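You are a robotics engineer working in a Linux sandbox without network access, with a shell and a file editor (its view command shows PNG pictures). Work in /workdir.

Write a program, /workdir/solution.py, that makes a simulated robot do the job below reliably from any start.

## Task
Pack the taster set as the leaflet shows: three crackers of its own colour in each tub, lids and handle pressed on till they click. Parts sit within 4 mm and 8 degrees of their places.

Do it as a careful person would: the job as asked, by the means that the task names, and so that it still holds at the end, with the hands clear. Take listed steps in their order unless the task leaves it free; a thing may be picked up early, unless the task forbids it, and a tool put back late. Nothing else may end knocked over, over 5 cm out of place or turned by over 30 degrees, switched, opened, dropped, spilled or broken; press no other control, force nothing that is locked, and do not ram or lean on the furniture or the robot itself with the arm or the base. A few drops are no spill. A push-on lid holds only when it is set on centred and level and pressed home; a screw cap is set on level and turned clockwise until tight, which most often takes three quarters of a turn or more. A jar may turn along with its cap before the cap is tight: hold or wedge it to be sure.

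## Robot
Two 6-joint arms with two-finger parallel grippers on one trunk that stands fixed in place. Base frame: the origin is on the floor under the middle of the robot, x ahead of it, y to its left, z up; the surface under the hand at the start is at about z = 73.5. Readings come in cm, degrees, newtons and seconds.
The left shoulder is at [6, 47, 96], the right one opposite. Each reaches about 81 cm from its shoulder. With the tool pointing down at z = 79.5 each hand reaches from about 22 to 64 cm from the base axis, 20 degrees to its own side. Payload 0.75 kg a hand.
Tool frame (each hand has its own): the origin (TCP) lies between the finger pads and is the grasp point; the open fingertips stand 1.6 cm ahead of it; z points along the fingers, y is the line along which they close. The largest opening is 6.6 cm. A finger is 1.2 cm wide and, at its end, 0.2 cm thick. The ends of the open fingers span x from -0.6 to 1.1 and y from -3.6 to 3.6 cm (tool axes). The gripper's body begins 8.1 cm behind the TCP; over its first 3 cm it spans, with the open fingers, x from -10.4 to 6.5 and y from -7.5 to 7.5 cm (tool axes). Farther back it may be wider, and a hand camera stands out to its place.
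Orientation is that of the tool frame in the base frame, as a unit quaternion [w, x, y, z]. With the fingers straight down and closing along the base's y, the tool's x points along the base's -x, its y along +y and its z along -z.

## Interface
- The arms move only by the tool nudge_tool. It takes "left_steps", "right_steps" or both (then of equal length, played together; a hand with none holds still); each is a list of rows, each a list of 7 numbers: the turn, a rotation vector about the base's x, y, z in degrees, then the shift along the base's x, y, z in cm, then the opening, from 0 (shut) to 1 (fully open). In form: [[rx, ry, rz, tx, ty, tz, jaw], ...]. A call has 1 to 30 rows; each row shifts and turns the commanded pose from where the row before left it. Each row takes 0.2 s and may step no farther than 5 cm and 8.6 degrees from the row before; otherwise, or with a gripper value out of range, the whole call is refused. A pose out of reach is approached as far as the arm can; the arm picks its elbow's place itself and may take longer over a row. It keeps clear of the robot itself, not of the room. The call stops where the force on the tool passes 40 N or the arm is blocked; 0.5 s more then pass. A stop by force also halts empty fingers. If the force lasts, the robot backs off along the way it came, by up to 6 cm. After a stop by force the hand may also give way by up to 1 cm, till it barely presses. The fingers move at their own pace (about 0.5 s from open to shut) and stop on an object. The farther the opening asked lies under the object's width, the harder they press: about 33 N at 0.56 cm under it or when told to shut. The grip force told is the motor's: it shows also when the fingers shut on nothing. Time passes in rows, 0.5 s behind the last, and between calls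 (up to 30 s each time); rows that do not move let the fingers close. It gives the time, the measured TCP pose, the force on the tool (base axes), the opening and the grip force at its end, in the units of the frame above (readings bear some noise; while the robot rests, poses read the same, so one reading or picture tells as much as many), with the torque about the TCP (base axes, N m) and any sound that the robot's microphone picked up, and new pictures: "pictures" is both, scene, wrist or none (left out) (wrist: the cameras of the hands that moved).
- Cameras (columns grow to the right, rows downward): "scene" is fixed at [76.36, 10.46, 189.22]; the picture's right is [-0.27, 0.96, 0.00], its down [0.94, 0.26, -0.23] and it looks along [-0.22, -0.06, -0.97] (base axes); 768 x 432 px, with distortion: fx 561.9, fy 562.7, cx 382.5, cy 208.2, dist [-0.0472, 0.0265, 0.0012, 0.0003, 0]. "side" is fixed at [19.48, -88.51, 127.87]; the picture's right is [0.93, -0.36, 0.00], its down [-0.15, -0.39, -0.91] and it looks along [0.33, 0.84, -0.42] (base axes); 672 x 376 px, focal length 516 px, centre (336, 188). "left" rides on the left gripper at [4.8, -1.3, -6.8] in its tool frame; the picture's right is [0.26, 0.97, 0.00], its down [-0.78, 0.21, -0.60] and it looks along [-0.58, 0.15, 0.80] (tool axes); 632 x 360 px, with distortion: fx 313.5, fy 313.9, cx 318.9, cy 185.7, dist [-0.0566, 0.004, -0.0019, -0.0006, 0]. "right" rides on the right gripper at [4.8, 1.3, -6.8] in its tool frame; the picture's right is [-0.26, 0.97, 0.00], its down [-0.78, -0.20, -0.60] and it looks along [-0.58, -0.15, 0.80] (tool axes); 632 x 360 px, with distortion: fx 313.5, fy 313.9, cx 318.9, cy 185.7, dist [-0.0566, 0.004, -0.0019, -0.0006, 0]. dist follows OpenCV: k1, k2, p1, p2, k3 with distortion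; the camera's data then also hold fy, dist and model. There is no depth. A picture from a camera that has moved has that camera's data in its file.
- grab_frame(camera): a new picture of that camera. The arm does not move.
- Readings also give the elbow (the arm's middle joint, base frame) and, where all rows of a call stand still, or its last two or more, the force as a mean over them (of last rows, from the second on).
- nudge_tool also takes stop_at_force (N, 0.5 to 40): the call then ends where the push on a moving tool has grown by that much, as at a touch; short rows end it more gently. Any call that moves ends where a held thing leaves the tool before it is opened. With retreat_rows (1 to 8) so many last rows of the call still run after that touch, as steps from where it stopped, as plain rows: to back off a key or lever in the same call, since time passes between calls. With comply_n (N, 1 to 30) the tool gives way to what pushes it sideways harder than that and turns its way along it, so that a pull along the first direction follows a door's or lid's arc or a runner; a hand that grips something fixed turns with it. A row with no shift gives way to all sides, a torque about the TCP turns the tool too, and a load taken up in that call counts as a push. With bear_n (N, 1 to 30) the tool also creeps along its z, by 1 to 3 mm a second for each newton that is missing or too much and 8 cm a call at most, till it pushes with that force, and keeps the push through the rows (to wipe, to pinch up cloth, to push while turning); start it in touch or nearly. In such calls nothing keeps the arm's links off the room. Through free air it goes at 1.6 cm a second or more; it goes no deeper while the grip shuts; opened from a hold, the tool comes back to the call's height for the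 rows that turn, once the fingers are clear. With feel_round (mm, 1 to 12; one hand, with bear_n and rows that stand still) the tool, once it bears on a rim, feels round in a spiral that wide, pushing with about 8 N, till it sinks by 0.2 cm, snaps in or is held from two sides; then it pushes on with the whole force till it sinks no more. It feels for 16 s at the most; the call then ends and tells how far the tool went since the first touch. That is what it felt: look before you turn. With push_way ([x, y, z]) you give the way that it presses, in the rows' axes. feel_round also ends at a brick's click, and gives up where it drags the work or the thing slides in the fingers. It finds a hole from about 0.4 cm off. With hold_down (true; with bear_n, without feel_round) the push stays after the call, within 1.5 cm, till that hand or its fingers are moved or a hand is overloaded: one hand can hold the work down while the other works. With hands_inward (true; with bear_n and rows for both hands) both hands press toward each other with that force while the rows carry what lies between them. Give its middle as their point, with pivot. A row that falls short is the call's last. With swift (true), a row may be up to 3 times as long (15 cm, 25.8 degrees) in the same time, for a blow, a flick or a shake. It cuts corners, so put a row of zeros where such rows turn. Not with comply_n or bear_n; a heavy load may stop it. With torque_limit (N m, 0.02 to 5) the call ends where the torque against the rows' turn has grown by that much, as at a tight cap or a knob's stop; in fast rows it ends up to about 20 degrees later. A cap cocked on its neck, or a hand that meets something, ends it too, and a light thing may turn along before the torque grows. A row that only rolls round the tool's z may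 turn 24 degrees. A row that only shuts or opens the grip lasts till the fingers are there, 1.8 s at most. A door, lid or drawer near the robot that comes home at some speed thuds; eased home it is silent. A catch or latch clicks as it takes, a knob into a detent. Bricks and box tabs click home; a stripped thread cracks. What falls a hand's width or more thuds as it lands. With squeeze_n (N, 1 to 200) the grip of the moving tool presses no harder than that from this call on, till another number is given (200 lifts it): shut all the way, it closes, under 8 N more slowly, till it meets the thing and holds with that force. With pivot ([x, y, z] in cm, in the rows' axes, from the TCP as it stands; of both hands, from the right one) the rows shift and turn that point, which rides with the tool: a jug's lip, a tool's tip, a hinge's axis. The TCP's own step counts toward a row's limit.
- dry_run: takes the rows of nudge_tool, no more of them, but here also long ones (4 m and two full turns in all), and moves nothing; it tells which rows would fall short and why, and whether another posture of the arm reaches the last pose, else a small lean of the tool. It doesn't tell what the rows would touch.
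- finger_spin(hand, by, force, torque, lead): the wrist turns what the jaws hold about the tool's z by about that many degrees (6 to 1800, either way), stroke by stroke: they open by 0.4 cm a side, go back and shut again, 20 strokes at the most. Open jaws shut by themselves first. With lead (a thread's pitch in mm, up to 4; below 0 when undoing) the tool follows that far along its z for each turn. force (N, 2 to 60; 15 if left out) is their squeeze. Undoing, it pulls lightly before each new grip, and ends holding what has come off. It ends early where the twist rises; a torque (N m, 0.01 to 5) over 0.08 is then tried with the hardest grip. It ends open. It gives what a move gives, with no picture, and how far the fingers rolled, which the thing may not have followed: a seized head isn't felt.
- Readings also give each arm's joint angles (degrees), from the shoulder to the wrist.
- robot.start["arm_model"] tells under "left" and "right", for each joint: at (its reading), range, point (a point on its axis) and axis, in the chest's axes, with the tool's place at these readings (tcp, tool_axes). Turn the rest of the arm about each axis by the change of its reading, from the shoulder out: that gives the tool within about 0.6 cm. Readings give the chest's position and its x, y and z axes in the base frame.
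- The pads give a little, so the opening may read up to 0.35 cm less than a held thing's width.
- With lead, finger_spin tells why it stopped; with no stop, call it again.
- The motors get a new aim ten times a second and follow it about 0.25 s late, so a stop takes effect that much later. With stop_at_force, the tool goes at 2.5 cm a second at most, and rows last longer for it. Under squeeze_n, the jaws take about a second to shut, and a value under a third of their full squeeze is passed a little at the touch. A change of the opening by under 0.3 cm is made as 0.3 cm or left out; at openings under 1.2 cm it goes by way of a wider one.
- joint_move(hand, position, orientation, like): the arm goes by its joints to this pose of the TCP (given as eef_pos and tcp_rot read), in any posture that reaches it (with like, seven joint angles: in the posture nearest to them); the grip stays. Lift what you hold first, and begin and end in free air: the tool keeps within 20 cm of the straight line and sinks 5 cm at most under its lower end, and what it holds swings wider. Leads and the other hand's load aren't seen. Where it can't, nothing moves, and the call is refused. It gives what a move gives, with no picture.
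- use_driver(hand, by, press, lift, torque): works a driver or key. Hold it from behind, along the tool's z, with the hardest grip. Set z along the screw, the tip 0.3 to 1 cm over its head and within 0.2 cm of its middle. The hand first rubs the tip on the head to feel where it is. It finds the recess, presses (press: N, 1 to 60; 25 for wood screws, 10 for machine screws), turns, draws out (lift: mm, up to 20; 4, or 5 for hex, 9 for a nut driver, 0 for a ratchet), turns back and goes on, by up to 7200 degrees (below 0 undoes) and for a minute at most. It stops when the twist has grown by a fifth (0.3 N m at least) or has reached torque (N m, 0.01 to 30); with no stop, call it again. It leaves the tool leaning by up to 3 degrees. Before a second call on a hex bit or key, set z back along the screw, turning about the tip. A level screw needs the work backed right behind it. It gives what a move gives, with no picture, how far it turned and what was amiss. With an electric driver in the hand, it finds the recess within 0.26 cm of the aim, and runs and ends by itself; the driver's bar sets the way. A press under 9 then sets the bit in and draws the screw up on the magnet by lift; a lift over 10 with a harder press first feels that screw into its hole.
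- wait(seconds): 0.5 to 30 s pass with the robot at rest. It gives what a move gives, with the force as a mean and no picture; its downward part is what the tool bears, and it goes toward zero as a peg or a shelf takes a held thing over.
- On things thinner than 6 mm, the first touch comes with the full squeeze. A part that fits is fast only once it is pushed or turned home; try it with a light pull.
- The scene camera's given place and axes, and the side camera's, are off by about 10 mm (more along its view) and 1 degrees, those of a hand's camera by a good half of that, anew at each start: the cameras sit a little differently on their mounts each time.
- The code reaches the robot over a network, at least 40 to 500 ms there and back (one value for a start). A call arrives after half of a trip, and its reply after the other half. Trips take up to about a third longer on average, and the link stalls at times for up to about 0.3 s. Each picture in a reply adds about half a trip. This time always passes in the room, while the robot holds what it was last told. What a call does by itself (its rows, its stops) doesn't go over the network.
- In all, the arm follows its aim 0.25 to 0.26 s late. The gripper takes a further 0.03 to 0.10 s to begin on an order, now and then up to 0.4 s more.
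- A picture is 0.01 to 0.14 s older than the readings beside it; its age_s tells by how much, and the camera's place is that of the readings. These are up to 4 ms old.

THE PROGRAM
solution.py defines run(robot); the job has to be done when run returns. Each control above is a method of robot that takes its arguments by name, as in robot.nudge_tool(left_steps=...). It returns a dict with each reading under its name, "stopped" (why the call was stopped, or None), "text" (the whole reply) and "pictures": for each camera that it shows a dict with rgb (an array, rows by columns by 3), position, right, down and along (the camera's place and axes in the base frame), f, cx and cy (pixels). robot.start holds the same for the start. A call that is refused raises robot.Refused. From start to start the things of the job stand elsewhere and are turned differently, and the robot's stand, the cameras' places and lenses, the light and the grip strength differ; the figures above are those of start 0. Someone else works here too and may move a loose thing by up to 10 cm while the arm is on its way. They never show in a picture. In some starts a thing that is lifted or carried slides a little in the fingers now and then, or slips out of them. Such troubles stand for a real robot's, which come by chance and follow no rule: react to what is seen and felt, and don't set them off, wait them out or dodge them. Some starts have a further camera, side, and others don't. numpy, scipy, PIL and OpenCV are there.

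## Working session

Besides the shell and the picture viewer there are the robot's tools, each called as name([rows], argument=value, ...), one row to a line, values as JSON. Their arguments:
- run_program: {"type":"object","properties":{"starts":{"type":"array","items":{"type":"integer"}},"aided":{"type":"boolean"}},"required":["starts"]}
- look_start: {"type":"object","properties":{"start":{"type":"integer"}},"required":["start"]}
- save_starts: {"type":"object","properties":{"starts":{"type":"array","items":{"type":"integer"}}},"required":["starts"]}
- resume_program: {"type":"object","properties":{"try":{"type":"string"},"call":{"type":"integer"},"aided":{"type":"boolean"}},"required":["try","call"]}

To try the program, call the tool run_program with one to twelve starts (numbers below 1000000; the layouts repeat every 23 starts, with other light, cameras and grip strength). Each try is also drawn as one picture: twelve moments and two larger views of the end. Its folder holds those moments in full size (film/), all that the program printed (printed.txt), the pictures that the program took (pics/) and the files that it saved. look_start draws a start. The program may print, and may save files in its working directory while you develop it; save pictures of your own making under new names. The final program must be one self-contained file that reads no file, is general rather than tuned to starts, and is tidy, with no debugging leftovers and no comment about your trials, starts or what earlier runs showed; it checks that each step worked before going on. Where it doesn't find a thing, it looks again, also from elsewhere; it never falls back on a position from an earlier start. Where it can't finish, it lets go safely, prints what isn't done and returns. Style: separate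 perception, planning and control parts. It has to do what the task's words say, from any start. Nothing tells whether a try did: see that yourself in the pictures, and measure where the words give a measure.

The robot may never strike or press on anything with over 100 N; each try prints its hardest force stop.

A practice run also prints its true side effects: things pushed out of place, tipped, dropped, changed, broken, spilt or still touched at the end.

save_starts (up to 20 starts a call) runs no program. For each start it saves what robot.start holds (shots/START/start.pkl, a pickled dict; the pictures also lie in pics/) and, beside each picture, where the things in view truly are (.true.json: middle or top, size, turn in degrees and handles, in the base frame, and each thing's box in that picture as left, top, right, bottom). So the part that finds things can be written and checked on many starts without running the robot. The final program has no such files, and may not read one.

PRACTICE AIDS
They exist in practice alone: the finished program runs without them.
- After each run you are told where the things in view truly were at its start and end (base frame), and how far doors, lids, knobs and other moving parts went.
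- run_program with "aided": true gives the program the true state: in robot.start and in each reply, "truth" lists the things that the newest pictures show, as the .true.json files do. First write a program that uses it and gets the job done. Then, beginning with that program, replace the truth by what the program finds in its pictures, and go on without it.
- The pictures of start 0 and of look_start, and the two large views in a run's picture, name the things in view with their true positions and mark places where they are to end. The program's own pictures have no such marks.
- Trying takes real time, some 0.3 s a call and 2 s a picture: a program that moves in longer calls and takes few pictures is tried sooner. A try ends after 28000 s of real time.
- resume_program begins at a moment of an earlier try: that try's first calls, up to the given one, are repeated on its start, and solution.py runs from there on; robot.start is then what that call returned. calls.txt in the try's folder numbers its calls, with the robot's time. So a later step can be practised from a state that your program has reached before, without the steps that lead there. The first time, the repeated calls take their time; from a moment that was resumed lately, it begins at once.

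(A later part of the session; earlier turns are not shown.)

View /workdir/v/a.png

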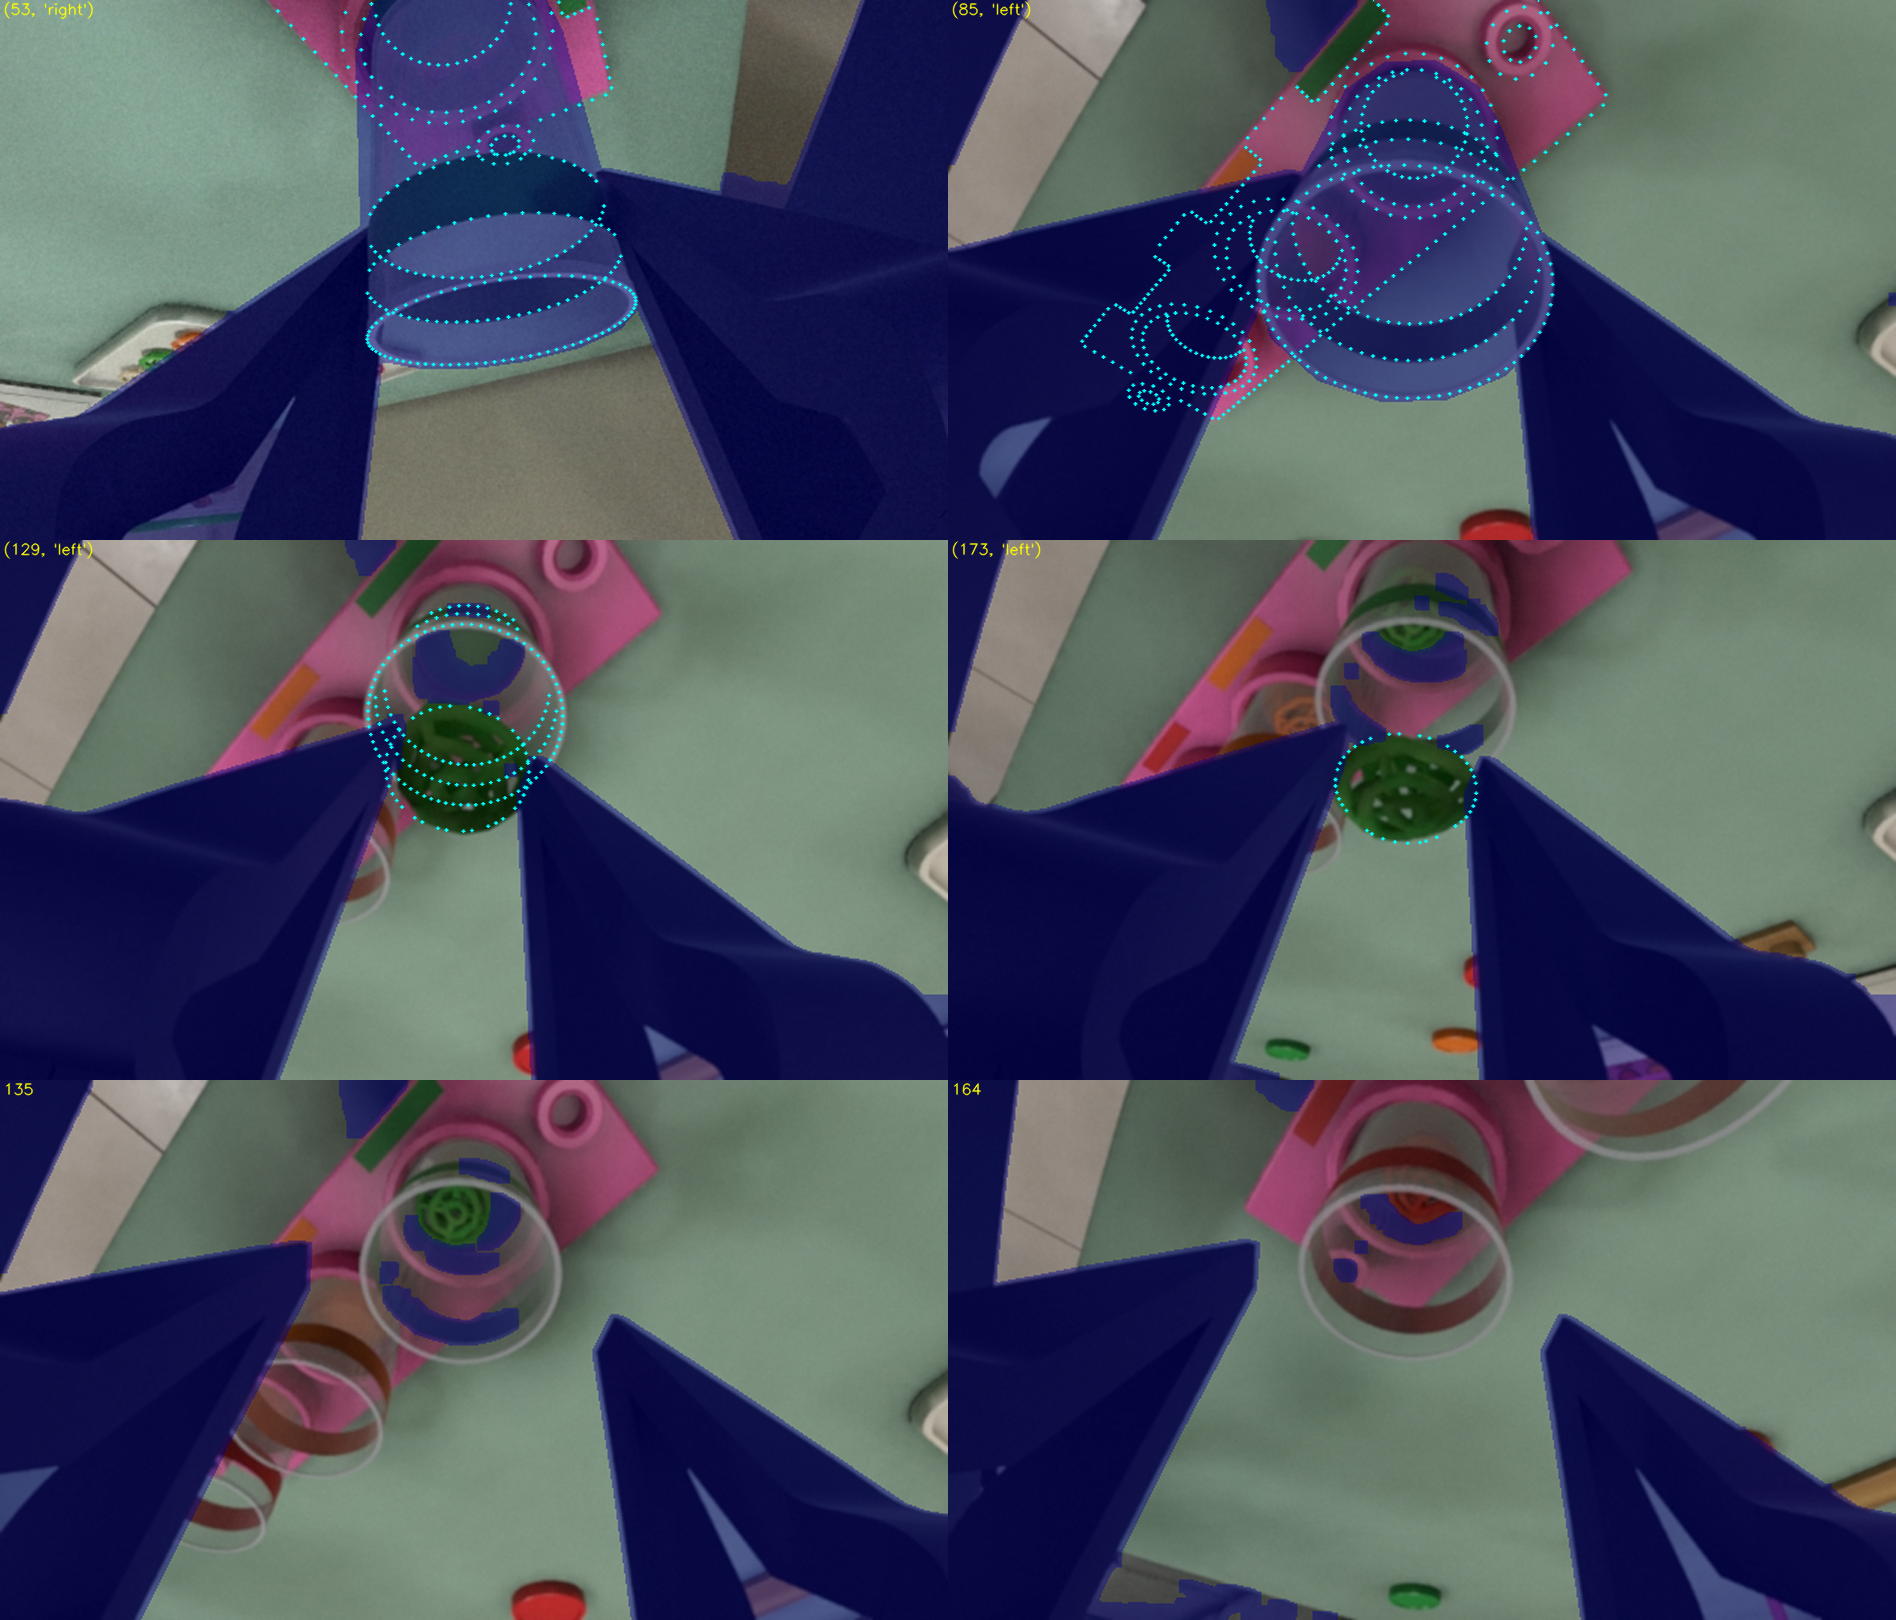

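```bash
cd /workdir; wc -l src/*.py dev/*.py; cat src/10_geometry.py
```

```text
   237 src/10_geometry.py
   724 src/20_perception.py
   321 src/30_planning.py
   163 src/40_control.py
   383 src/50_job.py
    33 dev/base.py
    38 dev/carba.py
    85 dev/carfit.py
    24 dev/col.py
    27 dev/e1.py
    44 dev/e2.py
    34 dev/e3.py
    28 dev/e4.py
    16 dev/e5.py
    39 dev/errfit.py
    67 dev/fing.py
    24 dev/fric.py
    66 dev/gba.py
    42 dev/gba2.py
    17 dev/gba3.py
    63 dev/harness.py
    18 dev/ho.py
    88 dev/job.py
    34 dev/kin.py
    19 dev/kp.py
    27 dev/lg.py
    14 dev/mk.py
    16 dev/mont.py
    21 dev/nv.py
    60 dev/pf.py
    32 dev/rp.py
    14 dev/show.py
    15 dev/t1.py
    16 dev/t10.py
    24 dev/t11.py
    39 dev/t12.py
    10 dev/t13.py
    21 dev/t14.py
    21 dev/t2.py
    25 dev/t3.py
    23 dev/t4.py
    27 dev/t5.py
    32 dev/t6.py
    26 dev/t7.py
    10 dev/t8.py
    24 dev/t9.py
    50 dev/vis.py
    56 dev/x1.py
    31 dev/x10.py
    39 dev/x11.py
    63 dev/x2.py
    58 dev/x3.py
    18 dev/x4.py
    52 dev/x5.py
    43 dev/x6.py
    43 dev/x7.py
    36 dev/x8.py
    44 dev/x9.py
    11 dev/xbase.py
  3675 total
"""Packs the taster set: tubs into the carrier, crackers into the tubs, then lids and handle.

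Lengths are in cm and angles in radians unless a name says otherwise.  Poses are 4 x 4 matrices.
The file has five parts: geometry, perception, planning, control and the job itself.
"""
import itertools
from collections import namedtuple
from functools import partial

import cv2
import numpy as np
from scipy.spatial.transform import Rotation

# ======================================================================================
# Geometry: poses, the arms' kinematics and the sizes of the parts
# ======================================================================================

DEG = np.pi / 180
TABLE = 73.5
UP = np.array([0.0, 0.0, 1.0])
SIDES = ("left", "right")
OTHER = {"left": "right", "right": "left"}
OUTWARD = {"left": 1, "right": -1}


def unit(v):
    v = np.asarray(v, float)
    return v / (np.linalg.norm(v, axis=-1, keepdims=True) + 1e-12)


def wrap(angle):
    return (angle + np.pi) % (2 * np.pi) - np.pi


def turn(vector):
    """Rotation matrix of a rotation vector."""
    return cv2.Rodrigues(np.asarray(vector, float))[0]


def turn_vector(matrix):
    return Rotation.from_matrix(matrix[:3, :3]).as_rotvec()


def about_y(angle):
    c, s = np.cos(angle), np.sin(angle)
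    return np.array([[c, 0, s], [0, 1, 0], [-s, 0, c]])


def about_z(angle):
    c, s = np.cos(angle), np.sin(angle)
    return np.array([[c, -s, 0], [s, c, 0], [0, 0, 1]])


def pose(place=(0, 0, 0), axes=None):
    out = np.eye(4)
    out[:3, 3] = place
    if axes is not None:
        out[:3, :3] = axes
    return out


def inverse(frame):
    return pose(-frame[:3, :3].T @ frame[:3, 3], frame[:3, :3].T)


def apply(frame, points):
    return np.asarray(points, float) @ frame[:3, :3].T + frame[:3, 3]


def shifted(frame, shift):
    return pose(frame[:3, 3] + shift, frame[:3, :3])


def raised(frame, height):
    return shifted(frame, UP * height)


def nudged(frame, step):
    """The frame shifted by step[:3] and turned about its origin by step[3:], in outer axes."""
    return pose(frame[:3, 3] + step[:3], turn(step[3:]) @ frame[:3, :3])


def difference(frame, other):
    """The step that takes `other` to `frame`."""
    return np.r_[frame[:3, 3] - other[:3, 3], turn_vector(frame[:3, :3] @ other[:3, :3].T)]


def heading(frame):
    return np.arctan2(frame[1, 0], frame[0, 0])


def tilt(frame):
    return np.arccos(np.clip(frame[2, 2], -1, 1))


def standing(x, y, yaw=0.0, z=TABLE):
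    return pose((x, y, z), about_z(yaw))


def righted(frame):
    """The frame turned about its origin, the shortest way, till it stands upright."""
    return nudged(frame, np.r_[0, 0, 0, unit(np.cross(frame[:3, 2], UP)) * tilt(frame)])


def gap(a, b):
    """Distance between two frames as seen from above."""
    return np.linalg.norm(a[:2, 3] - b[:2, 3])


SHOULDER = {"left": np.array([6.0, 47.0, 96.0]), "right": np.array([6.0, -47.0, 96.0])}
UPPER_ARM = np.array([5.955, 0.0, 30.0])
FOREARM = 30.0
WRIST_TO_TCP = 19.96
TOOL_DOWN = np.diag([-1.0, 1.0, -1.0])


def links(side, q):
    """Joint axes, a point on each, and the tool's pose, for six joint angles."""
    upper = about_z(q[0]) @ about_y(q[1])
    fore = upper @ about_y(q[2])
    rolled = fore @ about_z(q[3])
    hand = rolled @ about_y(q[4]) @ about_z(q[5])
    elbow = SHOULDER[side] + upper @ UPPER_ARM
    wrist = elbow + fore[:, 2] * FOREARM
    axes = np.array([UP, upper[:, 1], upper[:, 1], fore[:, 2], rolled[:, 1], hand[:, 2]])
    points = np.array([SHOULDER[side], SHOULDER[side], elbow, wrist, wrist, wrist])
    return axes, points, pose(wrist + hand[:, 2] * WRIST_TO_TCP, hand)


def forward(side, q):
    return links(side, q)[2]


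def wrist_reach(side, tool):
    return np.linalg.norm(tool[:3, 3] - tool[:3, 2] * WRIST_TO_TCP - SHOULDER[side])


def joints_for(side, tool):
    """Joint angles (elbow up) for a tool pose; a pose too far away gives the stretched arm."""
    wrist = tool[:3, 3] - tool[:3, 2] * WRIST_TO_TCP - SHOULDER[side]
    upper, crook = np.linalg.norm(UPPER_ARM), np.arctan2(UPPER_ARM[0], UPPER_ARM[2])
    bend = np.arccos(np.clip((wrist @ wrist - upper ** 2 - FOREARM ** 2) / (2 * upper * FOREARM), -1, 1))
    waist = np.arctan2(wrist[1], wrist[0])
    shoulder = (np.arctan2(np.hypot(*wrist[:2]), wrist[2]) - crook
                - np.arctan2(FOREARM * np.sin(bend), upper + FOREARM * np.cos(bend)))
    m = (about_z(waist) @ about_y(shoulder + bend + crook)).T @ tool[:3, :3]
    return np.array([waist, shoulder, bend + crook, np.arctan2(m[1, 2], m[0, 2]),
                     np.arccos(np.clip(m[2, 2], -1, 1)), np.arctan2(m[2, 1], -m[2, 0])])


def gravity_torques(side, q):
    """What the arm's own weight asks of each joint, in N m."""
    axes, points, tool = links(side, q)
    shoulder, elbow, wrist = points[1:4]
    masses = ((0.79, 0.3 * shoulder + 0.7 * elbow, 2), (0.32, 0.65 * elbow + 0.35 * wrist, 3),
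              (0.41, 0.15 * elbow + 0.85 * wrist, 4), (0.11, wrist + tool[:3, 2] * 4.7, 5),
              (0.75, wrist + tool[:3, :3] @ [-1.5, 0, 10], 6))
    torques = np.zeros(6)
    for mass, centre, count in masses:
        lever = centre - points[:count]
        torques[:count] += 0.0981 * mass * (lever[:, 0] * axes[:count, 1] - lever[:, 1] * axes[:count, 0])
    return torques


JOINT_STIFFNESS = np.array([300.0, 300.0, 280.0, 45.0, 55.0, 45.0])


def give(side, tool, point, force):
    """The step by which the soft joints let the tool yield to a force at a point."""
    axes, points, _ = links(side, joints_for(side, tool))
    angles = np.cross(axes, point - points) @ force / 100 / JOINT_STIFFNESS
    return angles @ np.c_[np.cross(axes, tool[:3, 3] - points), axes]


class ArmModel:
    """Links an arm's readings to where its hand and camera really are."""

    def __init__(self, side):
        self.side = side
        self.offsets = np.zeros(6)
        self.flex = np.zeros(6)
        self.mount = np.eye(4)

    def true_pose(self, q):
        return forward(self.side, q + self.offsets + self.flex * gravity_torques(self.side, q))

    def readings_for(self, tool):
        q = joints_for(self.side, tool) - self.offsets
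        return q - self.flex * gravity_torques(self.side, q)


def read_joints(reply, side):
    """Joint angles from the tool's read pose, which is finer than the joint readings."""
    w, x, y, z = reply[side + "_tcp_rot"]
    return joints_for(side, pose(reply[side + "_eef_pos"], Rotation.from_quat([x, y, z, w]).as_matrix()))


COLOURS = ("green", "orange", "red")

# The carrier's frame lies on the table under its middle; x runs from the green socket to the red.
PLATE = (13.2, 4.16, 0.7)
SOCKET_X = {"green": -7.23, "orange": 0.0, "red": 7.23}
RING_OUTER, RING_INNER, RING_TOP = 2.896, 2.414, 2.4
DISC_RADIUS = 2.0
BOSS_X, BOSS_OUTER, BOSS_INNER, BOSS_TOP = 11.85, 1.034, 0.52, 2.44

# Tubs, lids and crackers have their frames in the middle of their undersides.
TUB_HEIGHT, TUB_RADIUS, TUB_FOOT, TUB_FLOOR = 7.17, 2.57, 2.15, 0.4
TUB_RIM = (2.513, 7.08)
TUB_BAND = ((2.452, 4.86), (2.51, 6.02))
LID_HEIGHT, LID_RADIUS, LID_OVERLAP = 1.15, 2.85, 0.75
CRACKER_HEIGHT, CRACKER_RADIUS = 1.65, 1.5
CRACKER_PROFILE = ((0.62, 0.05), (1.06, 0.25), (1.47, 0.75), (1.47, 0.85), (1.06, 1.35), (0.62, 1.55))
TRAY_FLOOR = TABLE + 0.4

# The handle's frame lies midway between the ends of its legs, with x along the bar.
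HANDLE_HEIGHT, HANDLE_RADIUS, HANDLE_BEND = 11.3, 0.47, 2.25
HANDLE_GRIP, GRIP_CORNER = (4.2, 0.75, 0.64), 0.2
PEGS = np.array([[-BOSS_X, 0, 0], [BOSS_X, 0, 0]])
STAND = (13.47, 2.42, 0.8)
HANDLE_IN_STAND = 0.84

# Each thing's rough shape, as upright posts along its x axis: x, radius and height.
SHAPES = {"tub": [(0, TUB_RADIUS, TUB_HEIGHT)],
          "lid": [(0, LID_RADIUS, LID_HEIGHT)],
          "cracker": [(0, CRACKER_RADIUS, CRACKER_HEIGHT)],
          "carrier": [(x, 4.5, PLATE[2]) for x in np.linspace(-10, 10, 9)]
          + [(x, RING_OUTER, RING_TOP) for x in SOCKET_X.values()] + [(x, BOSS_OUTER, BOSS_TOP) for x in PEGS[:, 0]],
          "handle": [(x, 0.8, HANDLE_HEIGHT + HANDLE_GRIP[2]) for x in np.linspace(-BOSS_X, BOSS_X, 21)],
          "stand": [(x, 2.6, STAND[2]) for x in np.linspace(-12, 12, 11)] + [(x, 1.1, 1.9) for x in PEGS[:, 0]]}

# A finger in tool axes: its end, and how its edges run per cm toward the wrist.
TIP_Z, TIP_FRONT, TIP_BACK, TIP_THICKNESS = 1.7, 0.87, -0.11, 0.228
PAD_X = (TIP_FRONT + TIP_BACK) / 2
OUTER_EDGE = np.array([0.204, 0.427, -1.0])
INNER_EDGE = np.array([-0.362, 0.1, -1.0])
FULL_OPENING = 6.6
```

```bash
cd /workdir; cat src/20_perception.py | head -520
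```

```text
# ======================================================================================
# Perception: pictures, edge fits, calibration and finding the parts
# ======================================================================================

HUES = {"green": (85, 155), "orange": (13, 31), "red": (-9, 12), "pink": (-50, -10), "wood": (22, 44),
        "table": (65, 200)}
TINTS = {"green": (-0.75, 0.45, -0.5), "orange": (0.75, -0.05, -0.7), "red": (0.8, -0.5, -0.3),
         "pink": (0.65, -0.75, 0.1), "dark": (-0.58, -0.58, -0.58), "clear": (0.55, 0.3, 0.75)}


def sample(image, pixels):
    """Bilinear samples of an image at an array of (column, row) pairs."""
    pixels = np.asarray(pixels, np.float32)
    grid = pixels.reshape(-1, pixels.shape[-2], 2)
    out = cv2.remap(image, grid[..., 0], grid[..., 1], cv2.INTER_LINEAR, borderMode=cv2.BORDER_REPLICATE)
    return out.reshape(pixels.shape[:-1] + image.shape[2:])


def told_camera(picture):
    """The camera's pose as the robot tells it."""
    u, _, vt = np.linalg.svd(np.array([picture["right"], picture["down"], picture["along"]], float).T)
    return pose(picture["position"], u @ vt)


class View:
    """A picture with its lens, the camera's pose and a map of what the robot itself hides."""

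    def __init__(self, picture, frame):
        self.rgb = np.asarray(picture["rgb"], np.float32)
        self.height, self.width = self.rgb.shape[:2]
        self.focal = np.array([picture["f"], picture.get("fy", picture["f"])])
        self.centre = np.array([picture["cx"], picture["cy"]])
        self.lens = np.array(picture.get("dist", np.zeros(5)), float)
        self.frame = frame
        self.hue, self.saturation, self.value = cv2.split(
            cv2.cvtColor(cv2.GaussianBlur(self.rgb, (0, 0), 0.8) / 255, cv2.COLOR_RGB2HSV))
        self.hue[self.hue > 240] -= 360
        self.hidden = np.zeros(self.value.shape, np.uint8)

    @property
    def eye(self):
        return self.frame[:3, 3]

    def pixels(self, local):
        """Where points given in the camera's own axes show in the picture."""
        depth = np.maximum(local[..., 2], 1e-2)
        x, y = local[..., 0] / depth, local[..., 1] / depth
        k1, k2, p1, p2, k3 = self.lens
        r2 = np.minimum(x * x + y * y, 3.0)
        gain = 1 + r2 * (k1 + r2 * (k2 + r2 * k3))
        return np.stack([x * gain + 2 * p1 * x * y + p2 * (r2 + 2 * x * x),
                         y * gain + p1 * (r2 + 2 * y * y) + 2 * p2 * x * y], -1) * self.focal + self.centre

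    def project(self, points):
        return self.pixels((np.asarray(points) - self.eye) @ self.frame[:3, :3])

    def within(self, pixels, margin=0):
        return np.all((pixels > margin) & (pixels < [self.width - 1 - margin, self.height - 1 - margin]), -1)

    def clear(self, pixels):
        return self.within(pixels) & (sample(self.hidden, pixels) == 0)

    def purity(self, colour):
        """The saturation where the picture has a colour, and zero elsewhere."""
        low, high = HUES[colour]
        return self.saturation * ((self.hue > low) & (self.hue < high) & (self.value > 0.1))

    def coloured(self, colour, least=0.36):
        return (self.purity(colour) > least).astype(np.float32)

    def hide_robot(self):
        black = ((self.value < 0.27) & (self.saturation * self.value < 0.08)).astype(np.uint8)
        self.hidden |= cv2.morphologyEx(black, cv2.MORPH_OPEN, np.ones((5, 5), np.uint8))

    def hide(self, points):
        """Marks what lies behind a solid with these corners as hidden."""
        hull = cv2.convexHull(np.round(self.project(points)).astype(np.int32))
        cv2.fillConvexPoly(self.hidden, hull, 1)


class WristView(View):
    """A hand camera's picture; its pose follows the arm's calibration."""

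    def __init__(self, reply, model):
        super().__init__(reply["pictures"][model.side], None)
        self.model = model
        self.q = read_joints(reply, model.side)
        self.opening = reply[model.side + "_gripper_width"]
        self.refresh()
        self.hide_robot()
        for side in (-1, 1):
            tip = np.array([TIP_FRONT, self.opening / 2, TIP_Z])
            outer, back = tip + [0, TIP_THICKNESS, 0], tip + [TIP_BACK - TIP_FRONT, 0, 0]
            corners = np.array([outer + 6 * OUTER_EDGE, outer + 3 * OUTER_EDGE, outer, tip, back,
                                back + 3 * INNER_EDGE, back + 6.5 * INNER_EDGE]) * [1, side, 1]
            outline = self.project(apply(self.tool, corners))
            below = [[outline[-1, 0], 2000], [outline[0, 0] + side * 600, 2000], outline[0] + [side * 600, 0]]
            cv2.fillPoly(self.hidden, [np.round(np.vstack([outline, below])).astype(np.int32)], 1)
        self.hidden = cv2.dilate(self.hidden, np.ones((5, 5), np.uint8))

    def refresh(self):
        self.tool = self.model.true_pose(self.q)
        self.frame = self.tool @ self.model.mount


# ---- Fitting a part's edges to pictures ----

class Edges:
    """Points along edges of a part, in its own frame.

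    `tint` is the way the colour changes on crossing the edge toward `inside`; without it any
    change counts.  With `width` the points lie on a line of that width and tint instead.  A
    `shaded` part is told from what is behind it by its colour alone, however dark that is.
    """

    def __init__(self, points, tangents, keep=slice(None), tint=None, inside=(0, 0, 0), width=0.0, shaded=False):
        self.points, self.tangents = points[keep], tangents[keep]
        self.inside = np.broadcast_to(np.asarray(inside, float), points.shape)[keep]
        self.tint, self.width, self.shaded = tint, width, shaded


def circle(radius, z, count, x=0.0):
    angle = (np.arange(count) + 0.5) * 2 * np.pi / count
    out = np.c_[np.cos(angle), np.sin(angle), np.zeros(count)]
    return radius * out + [x, 0, z], np.cross(UP, out)


def segment(start, end, count):
    start, end = np.asarray(start, float), np.asarray(end, float)
    return start + np.outer((np.arange(count) + 0.5) / count, end - start), np.tile(unit(end - start), (count, 1))


def joined(pieces):
    return tuple(np.vstack(part) for part in zip(*pieces))


def faces_eye(points, tangents, eye):
    """Whether the upright wall under a counter-clockwise edge is turned toward the eye."""
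    return np.sum((eye - points) * np.cross(tangents, UP), 1) > 0


def behind_wall(points, eye, x, inner, outer, low, high):
    """Whether an upright tube at (x, 0) lies between each point and the eye."""
    rays = eye - points
    along = (np.linspace(low, high, 12) - points[:, 2:]) / rays[:, 2:]
    radius = np.hypot(points[:, :1] + along * rays[:, :1] - x, points[:, 1:2] + along * rays[:, 1:2])
    ahead = along > 1e-3
    return (np.where(ahead, radius, np.inf).min(1) < outer) & (np.where(ahead, radius, -np.inf).max(1) > inner)


def find_edges(view, frame, edges, reach):
    """Looks across each edge point, `reach` pixels either way.

    Returns the points that were found, their pixels, the normals there and their weights, and the
    number of points that were open to view.
    """
    nothing = np.zeros((0, 3)), np.zeros((0, 2)), np.zeros((0, 2)), np.zeros(0), 0
    if not len(edges.points):
        return nothing
    world = apply(frame, edges.points)
    pixels = view.project(world)
    tangent = unit(view.project(apply(frame, edges.points + 0.01 * edges.tangents)) - pixels)
    normal = tangent[:, ::-1] * [-1, 1]
    inward = view.project(apply(frame, edges.points + 0.02 * (edges.inside - edges.points))) - pixels
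    normal *= np.where(np.sum(normal * inward, 1) < 0, -1, 1)[:, None]
    ends = pixels[:, None] + np.linspace(-1, 1, 5)[:, None] * normal[:, None] * min(reach, 6)
    seen = view.clear(ends).all(1)
    if not seen.any():
        return nothing
    points, pixels, tangent, normal = edges.points[seen], pixels[seen], tangent[seen], normal[seen]

    flank = 3
    if edges.width:
        flank += int(round(edges.width * view.focal[0] / np.linalg.norm(world.mean(0) - view.eye))) + 1
    offsets = np.arange(-2 * reach - flank, 2 * reach + flank + 1) / 2
    line = pixels[:, None] + offsets[:, None] * normal[:, None]
    image = view.rgb
    if edges.shaded:
        solid = cv2.morphologyEx(view.purity(edges.tint), cv2.MORPH_CLOSE, np.ones((5, 5), np.uint8))
        image = np.clip(solid, 0.3, 0.65)[..., None] * np.float32(TINTS[edges.tint]) * 200
    profile = sum(sample(image, line + along * tangent[:, None]) for along in (-1, 0, 1)) / 3

    def at(shift):
        return profile[:, flank + shift:len(offsets) - flank + shift]

    if edges.width:
        middle = (at(-1) + at(0) + at(1)) / 3
        sides = np.stack([middle - at(-flank), middle - at(flank)]) @ TINTS[edges.tint]
        strength = 2 * sides.mean(0) + 2 * sides.min(0)
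    else:
        change = at(2) + at(1) - at(-1) - at(-2)
        strength = np.linalg.norm(change, axis=-1) if edges.tint is None else change @ TINTS[edges.tint]
    offsets = offsets[flank:-flank]
    peak = (strength[:, 1:-1] >= strength[:, :-2]) & (strength[:, 1:-1] >= strength[:, 2:])
    best = np.argmax(peak * strength[:, 1:-1] * np.exp(-0.4 * (offsets[1:-1] / reach) ** 2), 1)
    rows = np.arange(len(points))
    before, top, after = (strength[rows, best + k] for k in range(3))
    offset = offsets[best + 1] + 0.25 * np.clip((before - after) / np.minimum(before - 2 * top + after, -1e-6), -1, 1)
    found = peak[rows, best] & (top > 12)
    return (points[found], (pixels + offset[:, None] * normal)[found], normal[found],
            np.clip(top[found] / 50, 0, 1), len(points))


class Fit:
    """A fitted pose, what the edges alone tell of it, and how many edge points agree with it."""

    def __init__(self, frame, information, agreeing, open_to_view):
        self.frame, self.information, self.agreeing = frame, information, agreeing
        self.share = agreeing / max(open_to_view, 1)

    def good(self, points, share):
        return self.agreeing >= points and self.share >= share


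FREE = np.r_[[3.0] * 3, [0.2] * 3]
UPRIGHT = np.array([3.0, 3.0, 0.2, 1e-5, 1e-5, 0.2])


def fit_edges(views, guess, outline, spread, reaches=(8, 5, 3, 2)):
    """Moves a part from `guess` till its edges match the views.

    `outline(eye)` lists the edges seen from a point of the part's frame; `spread` says how far
    the guess may be off in each of the six ways.
    """
    frame, prior = guess, np.diag(1 / np.square(spread))
    for reach in reaches:
        marks = [(view, *find_edges(view, frame, edges, reach))
                 for view in views for edges in outline(apply(inverse(frame), view.eye))]
        open_to_view = sum(mark[-1] for mark in marks)
        marks = [mark for mark in marks if len(mark[1])]
        if not marks:
            return Fit(frame, np.zeros((6, 6)), 0, open_to_view)
        weight = np.concatenate([mark[4] for mark in marks])

        def misses(candidate):
            return np.concatenate([np.sum((view.project(apply(candidate, points)) - pixels) * normals, 1)
                                   for view, points, pixels, normals, _, _ in marks])

        miss = misses(frame)
        slope = np.stack([(misses(nudged(frame, step)) - miss) / 1e-4 for step in np.eye(6) * 1e-4], 1)
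        off, step = difference(frame, guess), np.zeros(6)
        for scale in np.geomspace(reach, max(reach / 5, 0.5), 8):
            robust = weight / (1 + ((miss + slope @ step) / scale) ** 2)
            information = (slope.T * robust) @ slope / max(reach / 2, 1.0) ** 2
            pull = (slope.T * robust) @ miss / max(reach / 2, 1.0) ** 2
            step = -np.linalg.solve(information + prior, pull + prior @ off)
        frame = nudged(frame, step)
    return Fit(frame, information, int(np.sum(np.abs(misses(frame)) < 0.6 * reaches[-1])), open_to_view)


def finger_edges(opening):
    pieces = []
    for side in (-1, 1):
        flip = np.array([1, side, 1])
        front = np.array([TIP_FRONT, opening / 2 + 0.015, TIP_Z])
        back, outer = front + [TIP_BACK - TIP_FRONT, 0, 0], front + [0, TIP_THICKNESS, 0]
        lines = ((outer + 0.15 * OUTER_EDGE, outer + 4 * OUTER_EDGE, 30),
                 (0.85 * front + 0.15 * back, 0.15 * front + 0.85 * back, 10),
                 (back + 0.15 * INNER_EDGE, back + 5 * INNER_EDGE, 30))
        pieces.append(Edges(*joined(segment(a * flip, b * flip, n) for a, b, n in lines), tint="dark",
                            inside=(0, side * (opening / 2 + 0.5), -0.5)))
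    return pieces


def carrier_edges(eye, filled=()):
    """The carrier's edges in sight of the eye, with tubs standing in the `filled` sockets."""
    length, width, top = PLATE
    corners = [(-length, -width), (length, -width), (length, width), (-length, width)]
    pieces = []
    for k in range(4):
        points, tangents = segment(corners[k] + (top,), corners[(k + 1) % 4] + (top,), (50, 16)[k % 2])
        patched = (k == 0) & (np.abs((points[:, 0] + 3.6) % 7.2 - 3.6) < 2.2) & (np.abs(points[:, 0]) < 10)
        keep = ~patched & ~faces_eye(points, tangents, eye)
        pieces.append((points[keep], tangents[keep]))
    rim = joined(pieces)
    pieces = []
    for colour, x in SOCKET_X.items():
        pieces += [circle(RING_OUTER, RING_TOP, 32, x), segment((x - 2, -3.18, top), (x + 2, -3.18, top), 10)]
        pieces += [segment((x + end, -3.2, top), (x + end, -4.1, top), 4) for end in (-2.01, 2.01)]
        if colour not in filled:
            pieces += [circle(RING_INNER, RING_TOP, 32, x), circle(DISC_RADIUS, top, 40, x)]
    for x in (-BOSS_X, BOSS_X):
        pieces += [circle(BOSS_OUTER, BOSS_TOP, 12, x), circle(BOSS_INNER, BOSS_TOP, 10, x)]

    def in_sight(points):
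        hidden = np.zeros(len(points), bool)
        for colour, x in SOCKET_X.items():
            hidden |= behind_wall(points, eye, x, RING_INNER - 0.1, RING_OUTER + 0.1, top, RING_TOP - 0.01)
            if colour in filled:
                hidden |= behind_wall(points, eye, x, 0, TUB_RADIUS + 0.2, RING_TOP, TUB_HEIGHT + 1.2)
        for x in (-BOSS_X, BOSS_X):
            hidden |= behind_wall(points, eye, x, 0, BOSS_OUTER + 0.1, top, BOSS_TOP - 0.01)
        return ~hidden

    details = joined(pieces)
    return [Edges(*rim, in_sight(rim[0]), "pink"), Edges(*details, in_sight(details[0]))]


def lid_edges(eye, colour):
    """The lid's outline: of each of its two rims, the part that lies beyond the other."""
    pieces = []
    for radius, z, way in ((LID_RADIUS - 0.035, LID_HEIGHT, 1), (LID_RADIUS, 0, -1)):
        points, tangents = circle(radius, z, 72)
        keep = faces_eye(points, tangents, eye) != (way * (eye[2] - z) > 0)
        pieces.append((points[keep], tangents[keep]))
    return [Edges(*joined(pieces), tint=colour, inside=(0, 0, LID_HEIGHT / 2))]


def tub_edges(eye, colour):
    """The bright rim and both edges of the band, which also shows through the wall."""
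    pieces = [Edges(*circle(*TUB_RIM, 72), tint="clear", width=0.12)]
    for (radius, z), way in zip(TUB_BAND, (1, -1)):
        points, tangents = circle(radius, z, 60)
        breadth = np.sum(unit(eye - points) * np.cross(tangents, UP), 1)
        pieces.append(Edges(points, tangents, np.abs(breadth) > 0.15, colour, points + way * UP))
    return pieces


def cracker_edges(eye, colour):
    points = np.vstack([circle(radius, z, 48)[0] for radius, z in CRACKER_PROFILE])
    middle = UP * CRACKER_HEIGHT / 2
    ray = unit(middle - eye)
    across = unit(np.cross(ray, [0.6, 0.8, 0]))
    outward = circle(1, 0, 40)[0][:, :2] @ [across, np.cross(ray, across)]
    flat = (points - eye) / ((points - eye) @ ray)[:, None]
    return [Edges(points[np.argmax(flat @ outward.T, 0)], np.cross(ray, outward), tint=colour, inside=middle, shaded=True)]


def handle_edges(eye, sunk=0.0):
    """The handle's outline, without the lowest `sunk` cm of its legs."""
    length, half_width, half_height = HANDLE_GRIP
    angle = (np.arange(8) + 0.5) * np.pi / 16
    x, z = BOSS_X - HANDLE_BEND, HANDLE_HEIGHT - HANDLE_BEND
    pieces = []
    for end in (-1, 1):
        pieces += [segment((end * BOSS_X, 0, sunk + 0.5), (end * BOSS_X, 0, z), 24),
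                   segment((end * x, 0, HANDLE_HEIGHT), (end * (length + 0.5), 0, HANDLE_HEIGHT), 12),
                   (np.c_[end * (x + HANDLE_BEND * np.cos(angle)), 0 * angle, z + HANDLE_BEND * np.sin(angle)],
                    np.c_[-end * np.sin(angle), 0 * angle, np.cos(angle)])]
    middle, tangents = joined(pieces)
    across = unit(np.cross(tangents, eye - middle)) * HANDLE_RADIUS
    pieces = [Edges(middle + way * across, tangents, tint="pink", inside=middle) for way in (-1, 1)]
    middle, tangents = segment((0.4 - length, 0, HANDLE_HEIGHT), (length - 0.4, 0, HANDLE_HEIGHT), 20)
    across = unit(np.cross(tangents, eye - middle))
    corner = np.sign(across) * [0, half_width - GRIP_CORNER, half_height - GRIP_CORNER] + GRIP_CORNER * across
    return pieces + [Edges(middle + way * corner, tangents, tint="pink", inside=middle) for way in (-1, 1)]


def stand_edges(eye):
    length, width, top = STAND
    corners = [(-length, -width, top), (length, -width, top), (length, width, top), (-length, width, top)]
    points, tangents = joined(segment(corners[k], corners[(k + 1) % 4], (40, 10)[k % 2]) for k in range(4))
    points[faces_eye(points, tangents, eye), 2] = 0.16
    return [Edges(points, tangents, tint="orange", inside=(0, 0, top / 2))]


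# ---- Calibration ----

def find_mount(reply, side):
    """The hand camera's pose in the tool's frame, from the outlines of the open fingers."""
    picture = reply["pictures"][side]
    told = inverse(forward(side, read_joints(reply, side))) @ told_camera(picture)
    view = View(picture, told)
    edges = finger_edges(reply[side + "_gripper_width"])
    dark = cv2.GaussianBlur((view.value < 0.28).astype(np.float32), (0, 0), 3)
    shifts = np.array(list(itertools.product(np.arange(-1.8, 1.81, 0.2), repeat=3)))
    score = 0
    for finger in edges:
        inward = unit(np.cross(finger.tangents, finger.points - view.eye)) * 0.15
        inward *= np.sign(np.sum(inward * (finger.inside - finger.points), 1))[:, None]
        for way in (1, -1):
            score = score + way * sample(dark, view.project(finger.points + way * inward + shifts[:, None])).sum(1)
    view.frame = shifted(told, -shifts[np.argmax(score)])
    fit = fit_edges([view], np.eye(4), lambda eye: edges, np.r_[[0.6] * 3, [0.6 * DEG] * 3], (12, 8, 4, 2, 2))
    return inverse(fit.frame) @ view.frame if fit.good(70, 0.6) else None


class Calibration:
    """Learns the arms' joint offsets and flex from pictures of the carrier lying on the table."""

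    OFFSET_SPREAD = np.array([1.0, 1.0, 1.0, 2.5, 2.5, 2.5]) * DEG
    FLEX_SPREAD = np.array([1e-3, 0.04, 0.08, 0.35, 0.3, 1e-3]) * DEG
    WOBBLE = np.r_[[0.03] * 3, [0.1 * DEG] * 3]

    def __init__(self, models):
        self.models = models
        self.places = []
        self.sightings = []

    def new_place(self, carrier):
        """Later sightings are of the carrier lying near this pose."""
        self.places.append(np.r_[carrier[:2, 3], heading(carrier)])

    @property
    def carrier(self):
        return standing(*self.places[-1])

    def add(self, view, fit):
        covariance = np.linalg.inv(fit.information / 6 + np.diag(1 / FREE ** 2)) + np.diag(self.WOBBLE ** 2)
        self.sightings.append((view.model, view.q, inverse(view.frame) @ fit.frame, len(self.places) - 1,
                               np.linalg.cholesky(np.linalg.inv(covariance)).T))

    def solve(self):
        models = list(self.models.values())

        def misses(x):
            for model, values in zip(models, x[:24].reshape(2, 12)):
                model.offsets = values[:6] * self.OFFSET_SPREAD
                model.flex = values[6:] * self.FLEX_SPREAD
            places = [standing(*place) for place in x[24:].reshape(-1, 3)]
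            return np.concatenate([x[:24]] + [
                weights @ difference(model.true_pose(q) @ model.mount @ seen, places[place])
                for model, q, seen, place, weights in self.sightings])

        x = np.concatenate([np.r_[model.offsets / self.OFFSET_SPREAD, model.flex / self.FLEX_SPREAD]
                            for model in models] + self.places)
        for _ in range(2):
            miss = misses(x)
            slope = np.stack([(misses(x + step) - miss) / 1e-5 for step in np.eye(len(x)) * 1e-5], 1)
            weight = np.ones(len(miss))
            for _ in range(8):
                step = -np.linalg.solve((slope.T * weight) @ slope + 1e-6 * np.eye(len(x)), (slope.T * weight) @ miss)
                weight[24:] = 1 / np.hypot(1, (miss + slope @ step)[24:] / 2)
            x = x + step
        self.places = list(x[24:].reshape(-1, 3))
        return misses(x)[24:].reshape(-1, 6)


# ---- Searching the table ----

WORK_AREA = (np.array([18.0, -62.0]), np.array([82.0, 62.0]))


def around(frame, distance):
    return frame[:2, 3] - distance, frame[:2, 3] + distance


class TableMap:
    """Views laid flat onto a level plane, as a grid of cells over an area and a border round it."""

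    def __init__(self, views, z, area, border, cell):
        self.views, self.cell = views, cell
        x, y = np.meshgrid(*(np.arange(low - border, high + border, cell) for low, high in zip(*area)), indexing="ij")
        self.points = np.stack([x, y, np.full(x.shape, z)], -1)
        self.inside = np.all((self.points[..., :2] > area[0]) & (self.points[..., :2] < area[1]), -1)
        self.pixels = [view.project(self.points) for view in views]
        self.weights = []
        for view, pixels in zip(views, self.pixels):
            distance = np.linalg.norm(self.points - view.eye, axis=-1)
            self.weights.append((view.clear(pixels) & (view.eye[2] - z > 0.2 * distance)) / distance ** 4)
        self.seen = (sum(self.weights) > 0).astype(np.float32)

    def share(self, colour, least=0.36):
        """How much of each cell shows a colour, with the nearer views counting more."""
        shown = sum(sample(view.coloured(colour, least), pixels) * weight
                    for view, pixels, weight in zip(self.views, self.pixels, self.weights))
        return (shown / (sum(self.weights) + 1e-20)).astype(np.float32)

    def banded(self, colour):
        """How much more of a colour each cell shows than the places above and below it."""
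        total, weights = 0, 1e-20
        for view, pixels, weight in zip(self.views, self.pixels, self.weights):
            vivid = np.clip((view.purity(colour) - 0.2) / 0.3, 0, 1)
            beside = np.maximum(*(sample(vivid, view.project(self.points + UP * rise)) for rise in (-1.3, 1.3)))
            weight = weight * np.minimum(1 - unit(self.points - view.eye)[..., 2] ** 2, 0.4) ** 2
            total, weights = total + weight * np.maximum(sample(vivid, pixels) - beside, 0), weights + weight
        return (total / weights).astype(np.float32)

    def stencil(self, radius, yaw=0.0):
        """How far each cell of a square lies from its middle, along and across a heading."""
        steps = np.arange(-np.ceil(radius / self.cell), np.ceil(radius / self.cell) + 1) * self.cell
        x, y = np.meshgrid(steps, steps, indexing="ij")
        return x * np.cos(yaw) + y * np.sin(yaw), y * np.cos(yaw) - x * np.sin(yaw)

    def mean(self, layer, stencil):
        """The mean of a layer under a stencil, for every cell; it fades where little was seen."""
        stencil = (stencil / stencil.sum()).astype(np.float32)
        total, seen = (cv2.filter2D(image, -1, stencil, borderType=cv2.BORDER_CONSTANT) for image in (layer, self.seen))
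        return total / np.maximum(seen, 0.65)

    def best(self, score, yaw=0.0):
        cell = np.unravel_index(np.argmax(np.where(self.inside, score, -9)), score.shape)
        return float(score[cell]), standing(*self.points[cell][:2], yaw)


def first(pair):
    return pair[0]


def search_carrier(views, area, headings):
    """The score and pose of the best match for the carrier: 1 is a perfect match."""
    flat = TableMap(views, TABLE + PLATE[2], area, 16, 0.4)
    pink = flat.share("pink", 0.28)
    discs = {colour: flat.mean(flat.share(colour) - 0.5 * pink, np.hypot(*flat.stencil(1.6)) < 1.6) for colour in COLOURS}
    matches = []
    for yaw in headings:
        along, across = flat.stencil(15.5, yaw)
        beyond = np.maximum(np.abs(along) - PLATE[0], np.abs(across) - PLATE[1])
        sockets = np.min([np.hypot(along - x, across) for x in SOCKET_X.values()], 0) < RING_INNER
        score = 0.75 * (flat.mean(pink, (beyond < 0) & ~sockets) - flat.mean(pink, (beyond > 0.4) & (beyond < 2)))
        for colour, x in SOCKET_X.items():
            cells = np.round(np.array([np.cos(yaw), np.sin(yaw)]) * x / flat.cell).astype(int)
            score += np.roll(discs[colour], -cells, (0, 1)) / 12
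        matches.append(flat.best(score, yaw))
    return max(matches, key=first)


def search_stand(views, area):
    """The score and pose of the best match for the handle's stand; its x points to the left."""
    flat = TableMap(views, TABLE + STAND[2], area, 16, 0.4)
    wood = flat.share("wood")
    matches = []
    for yaw in np.arange(0, 180, 4) * DEG:
        along, across = flat.stencil(15.5, yaw)
        beyond = np.maximum(np.abs(along) - STAND[0], np.abs(across) - STAND[1])
        matches.append(flat.best(flat.mean(wood, beyond < 0) - flat.mean(wood, (beyond > 0.4) & (beyond < 2)), yaw))
    return max(matches, key=first)
```

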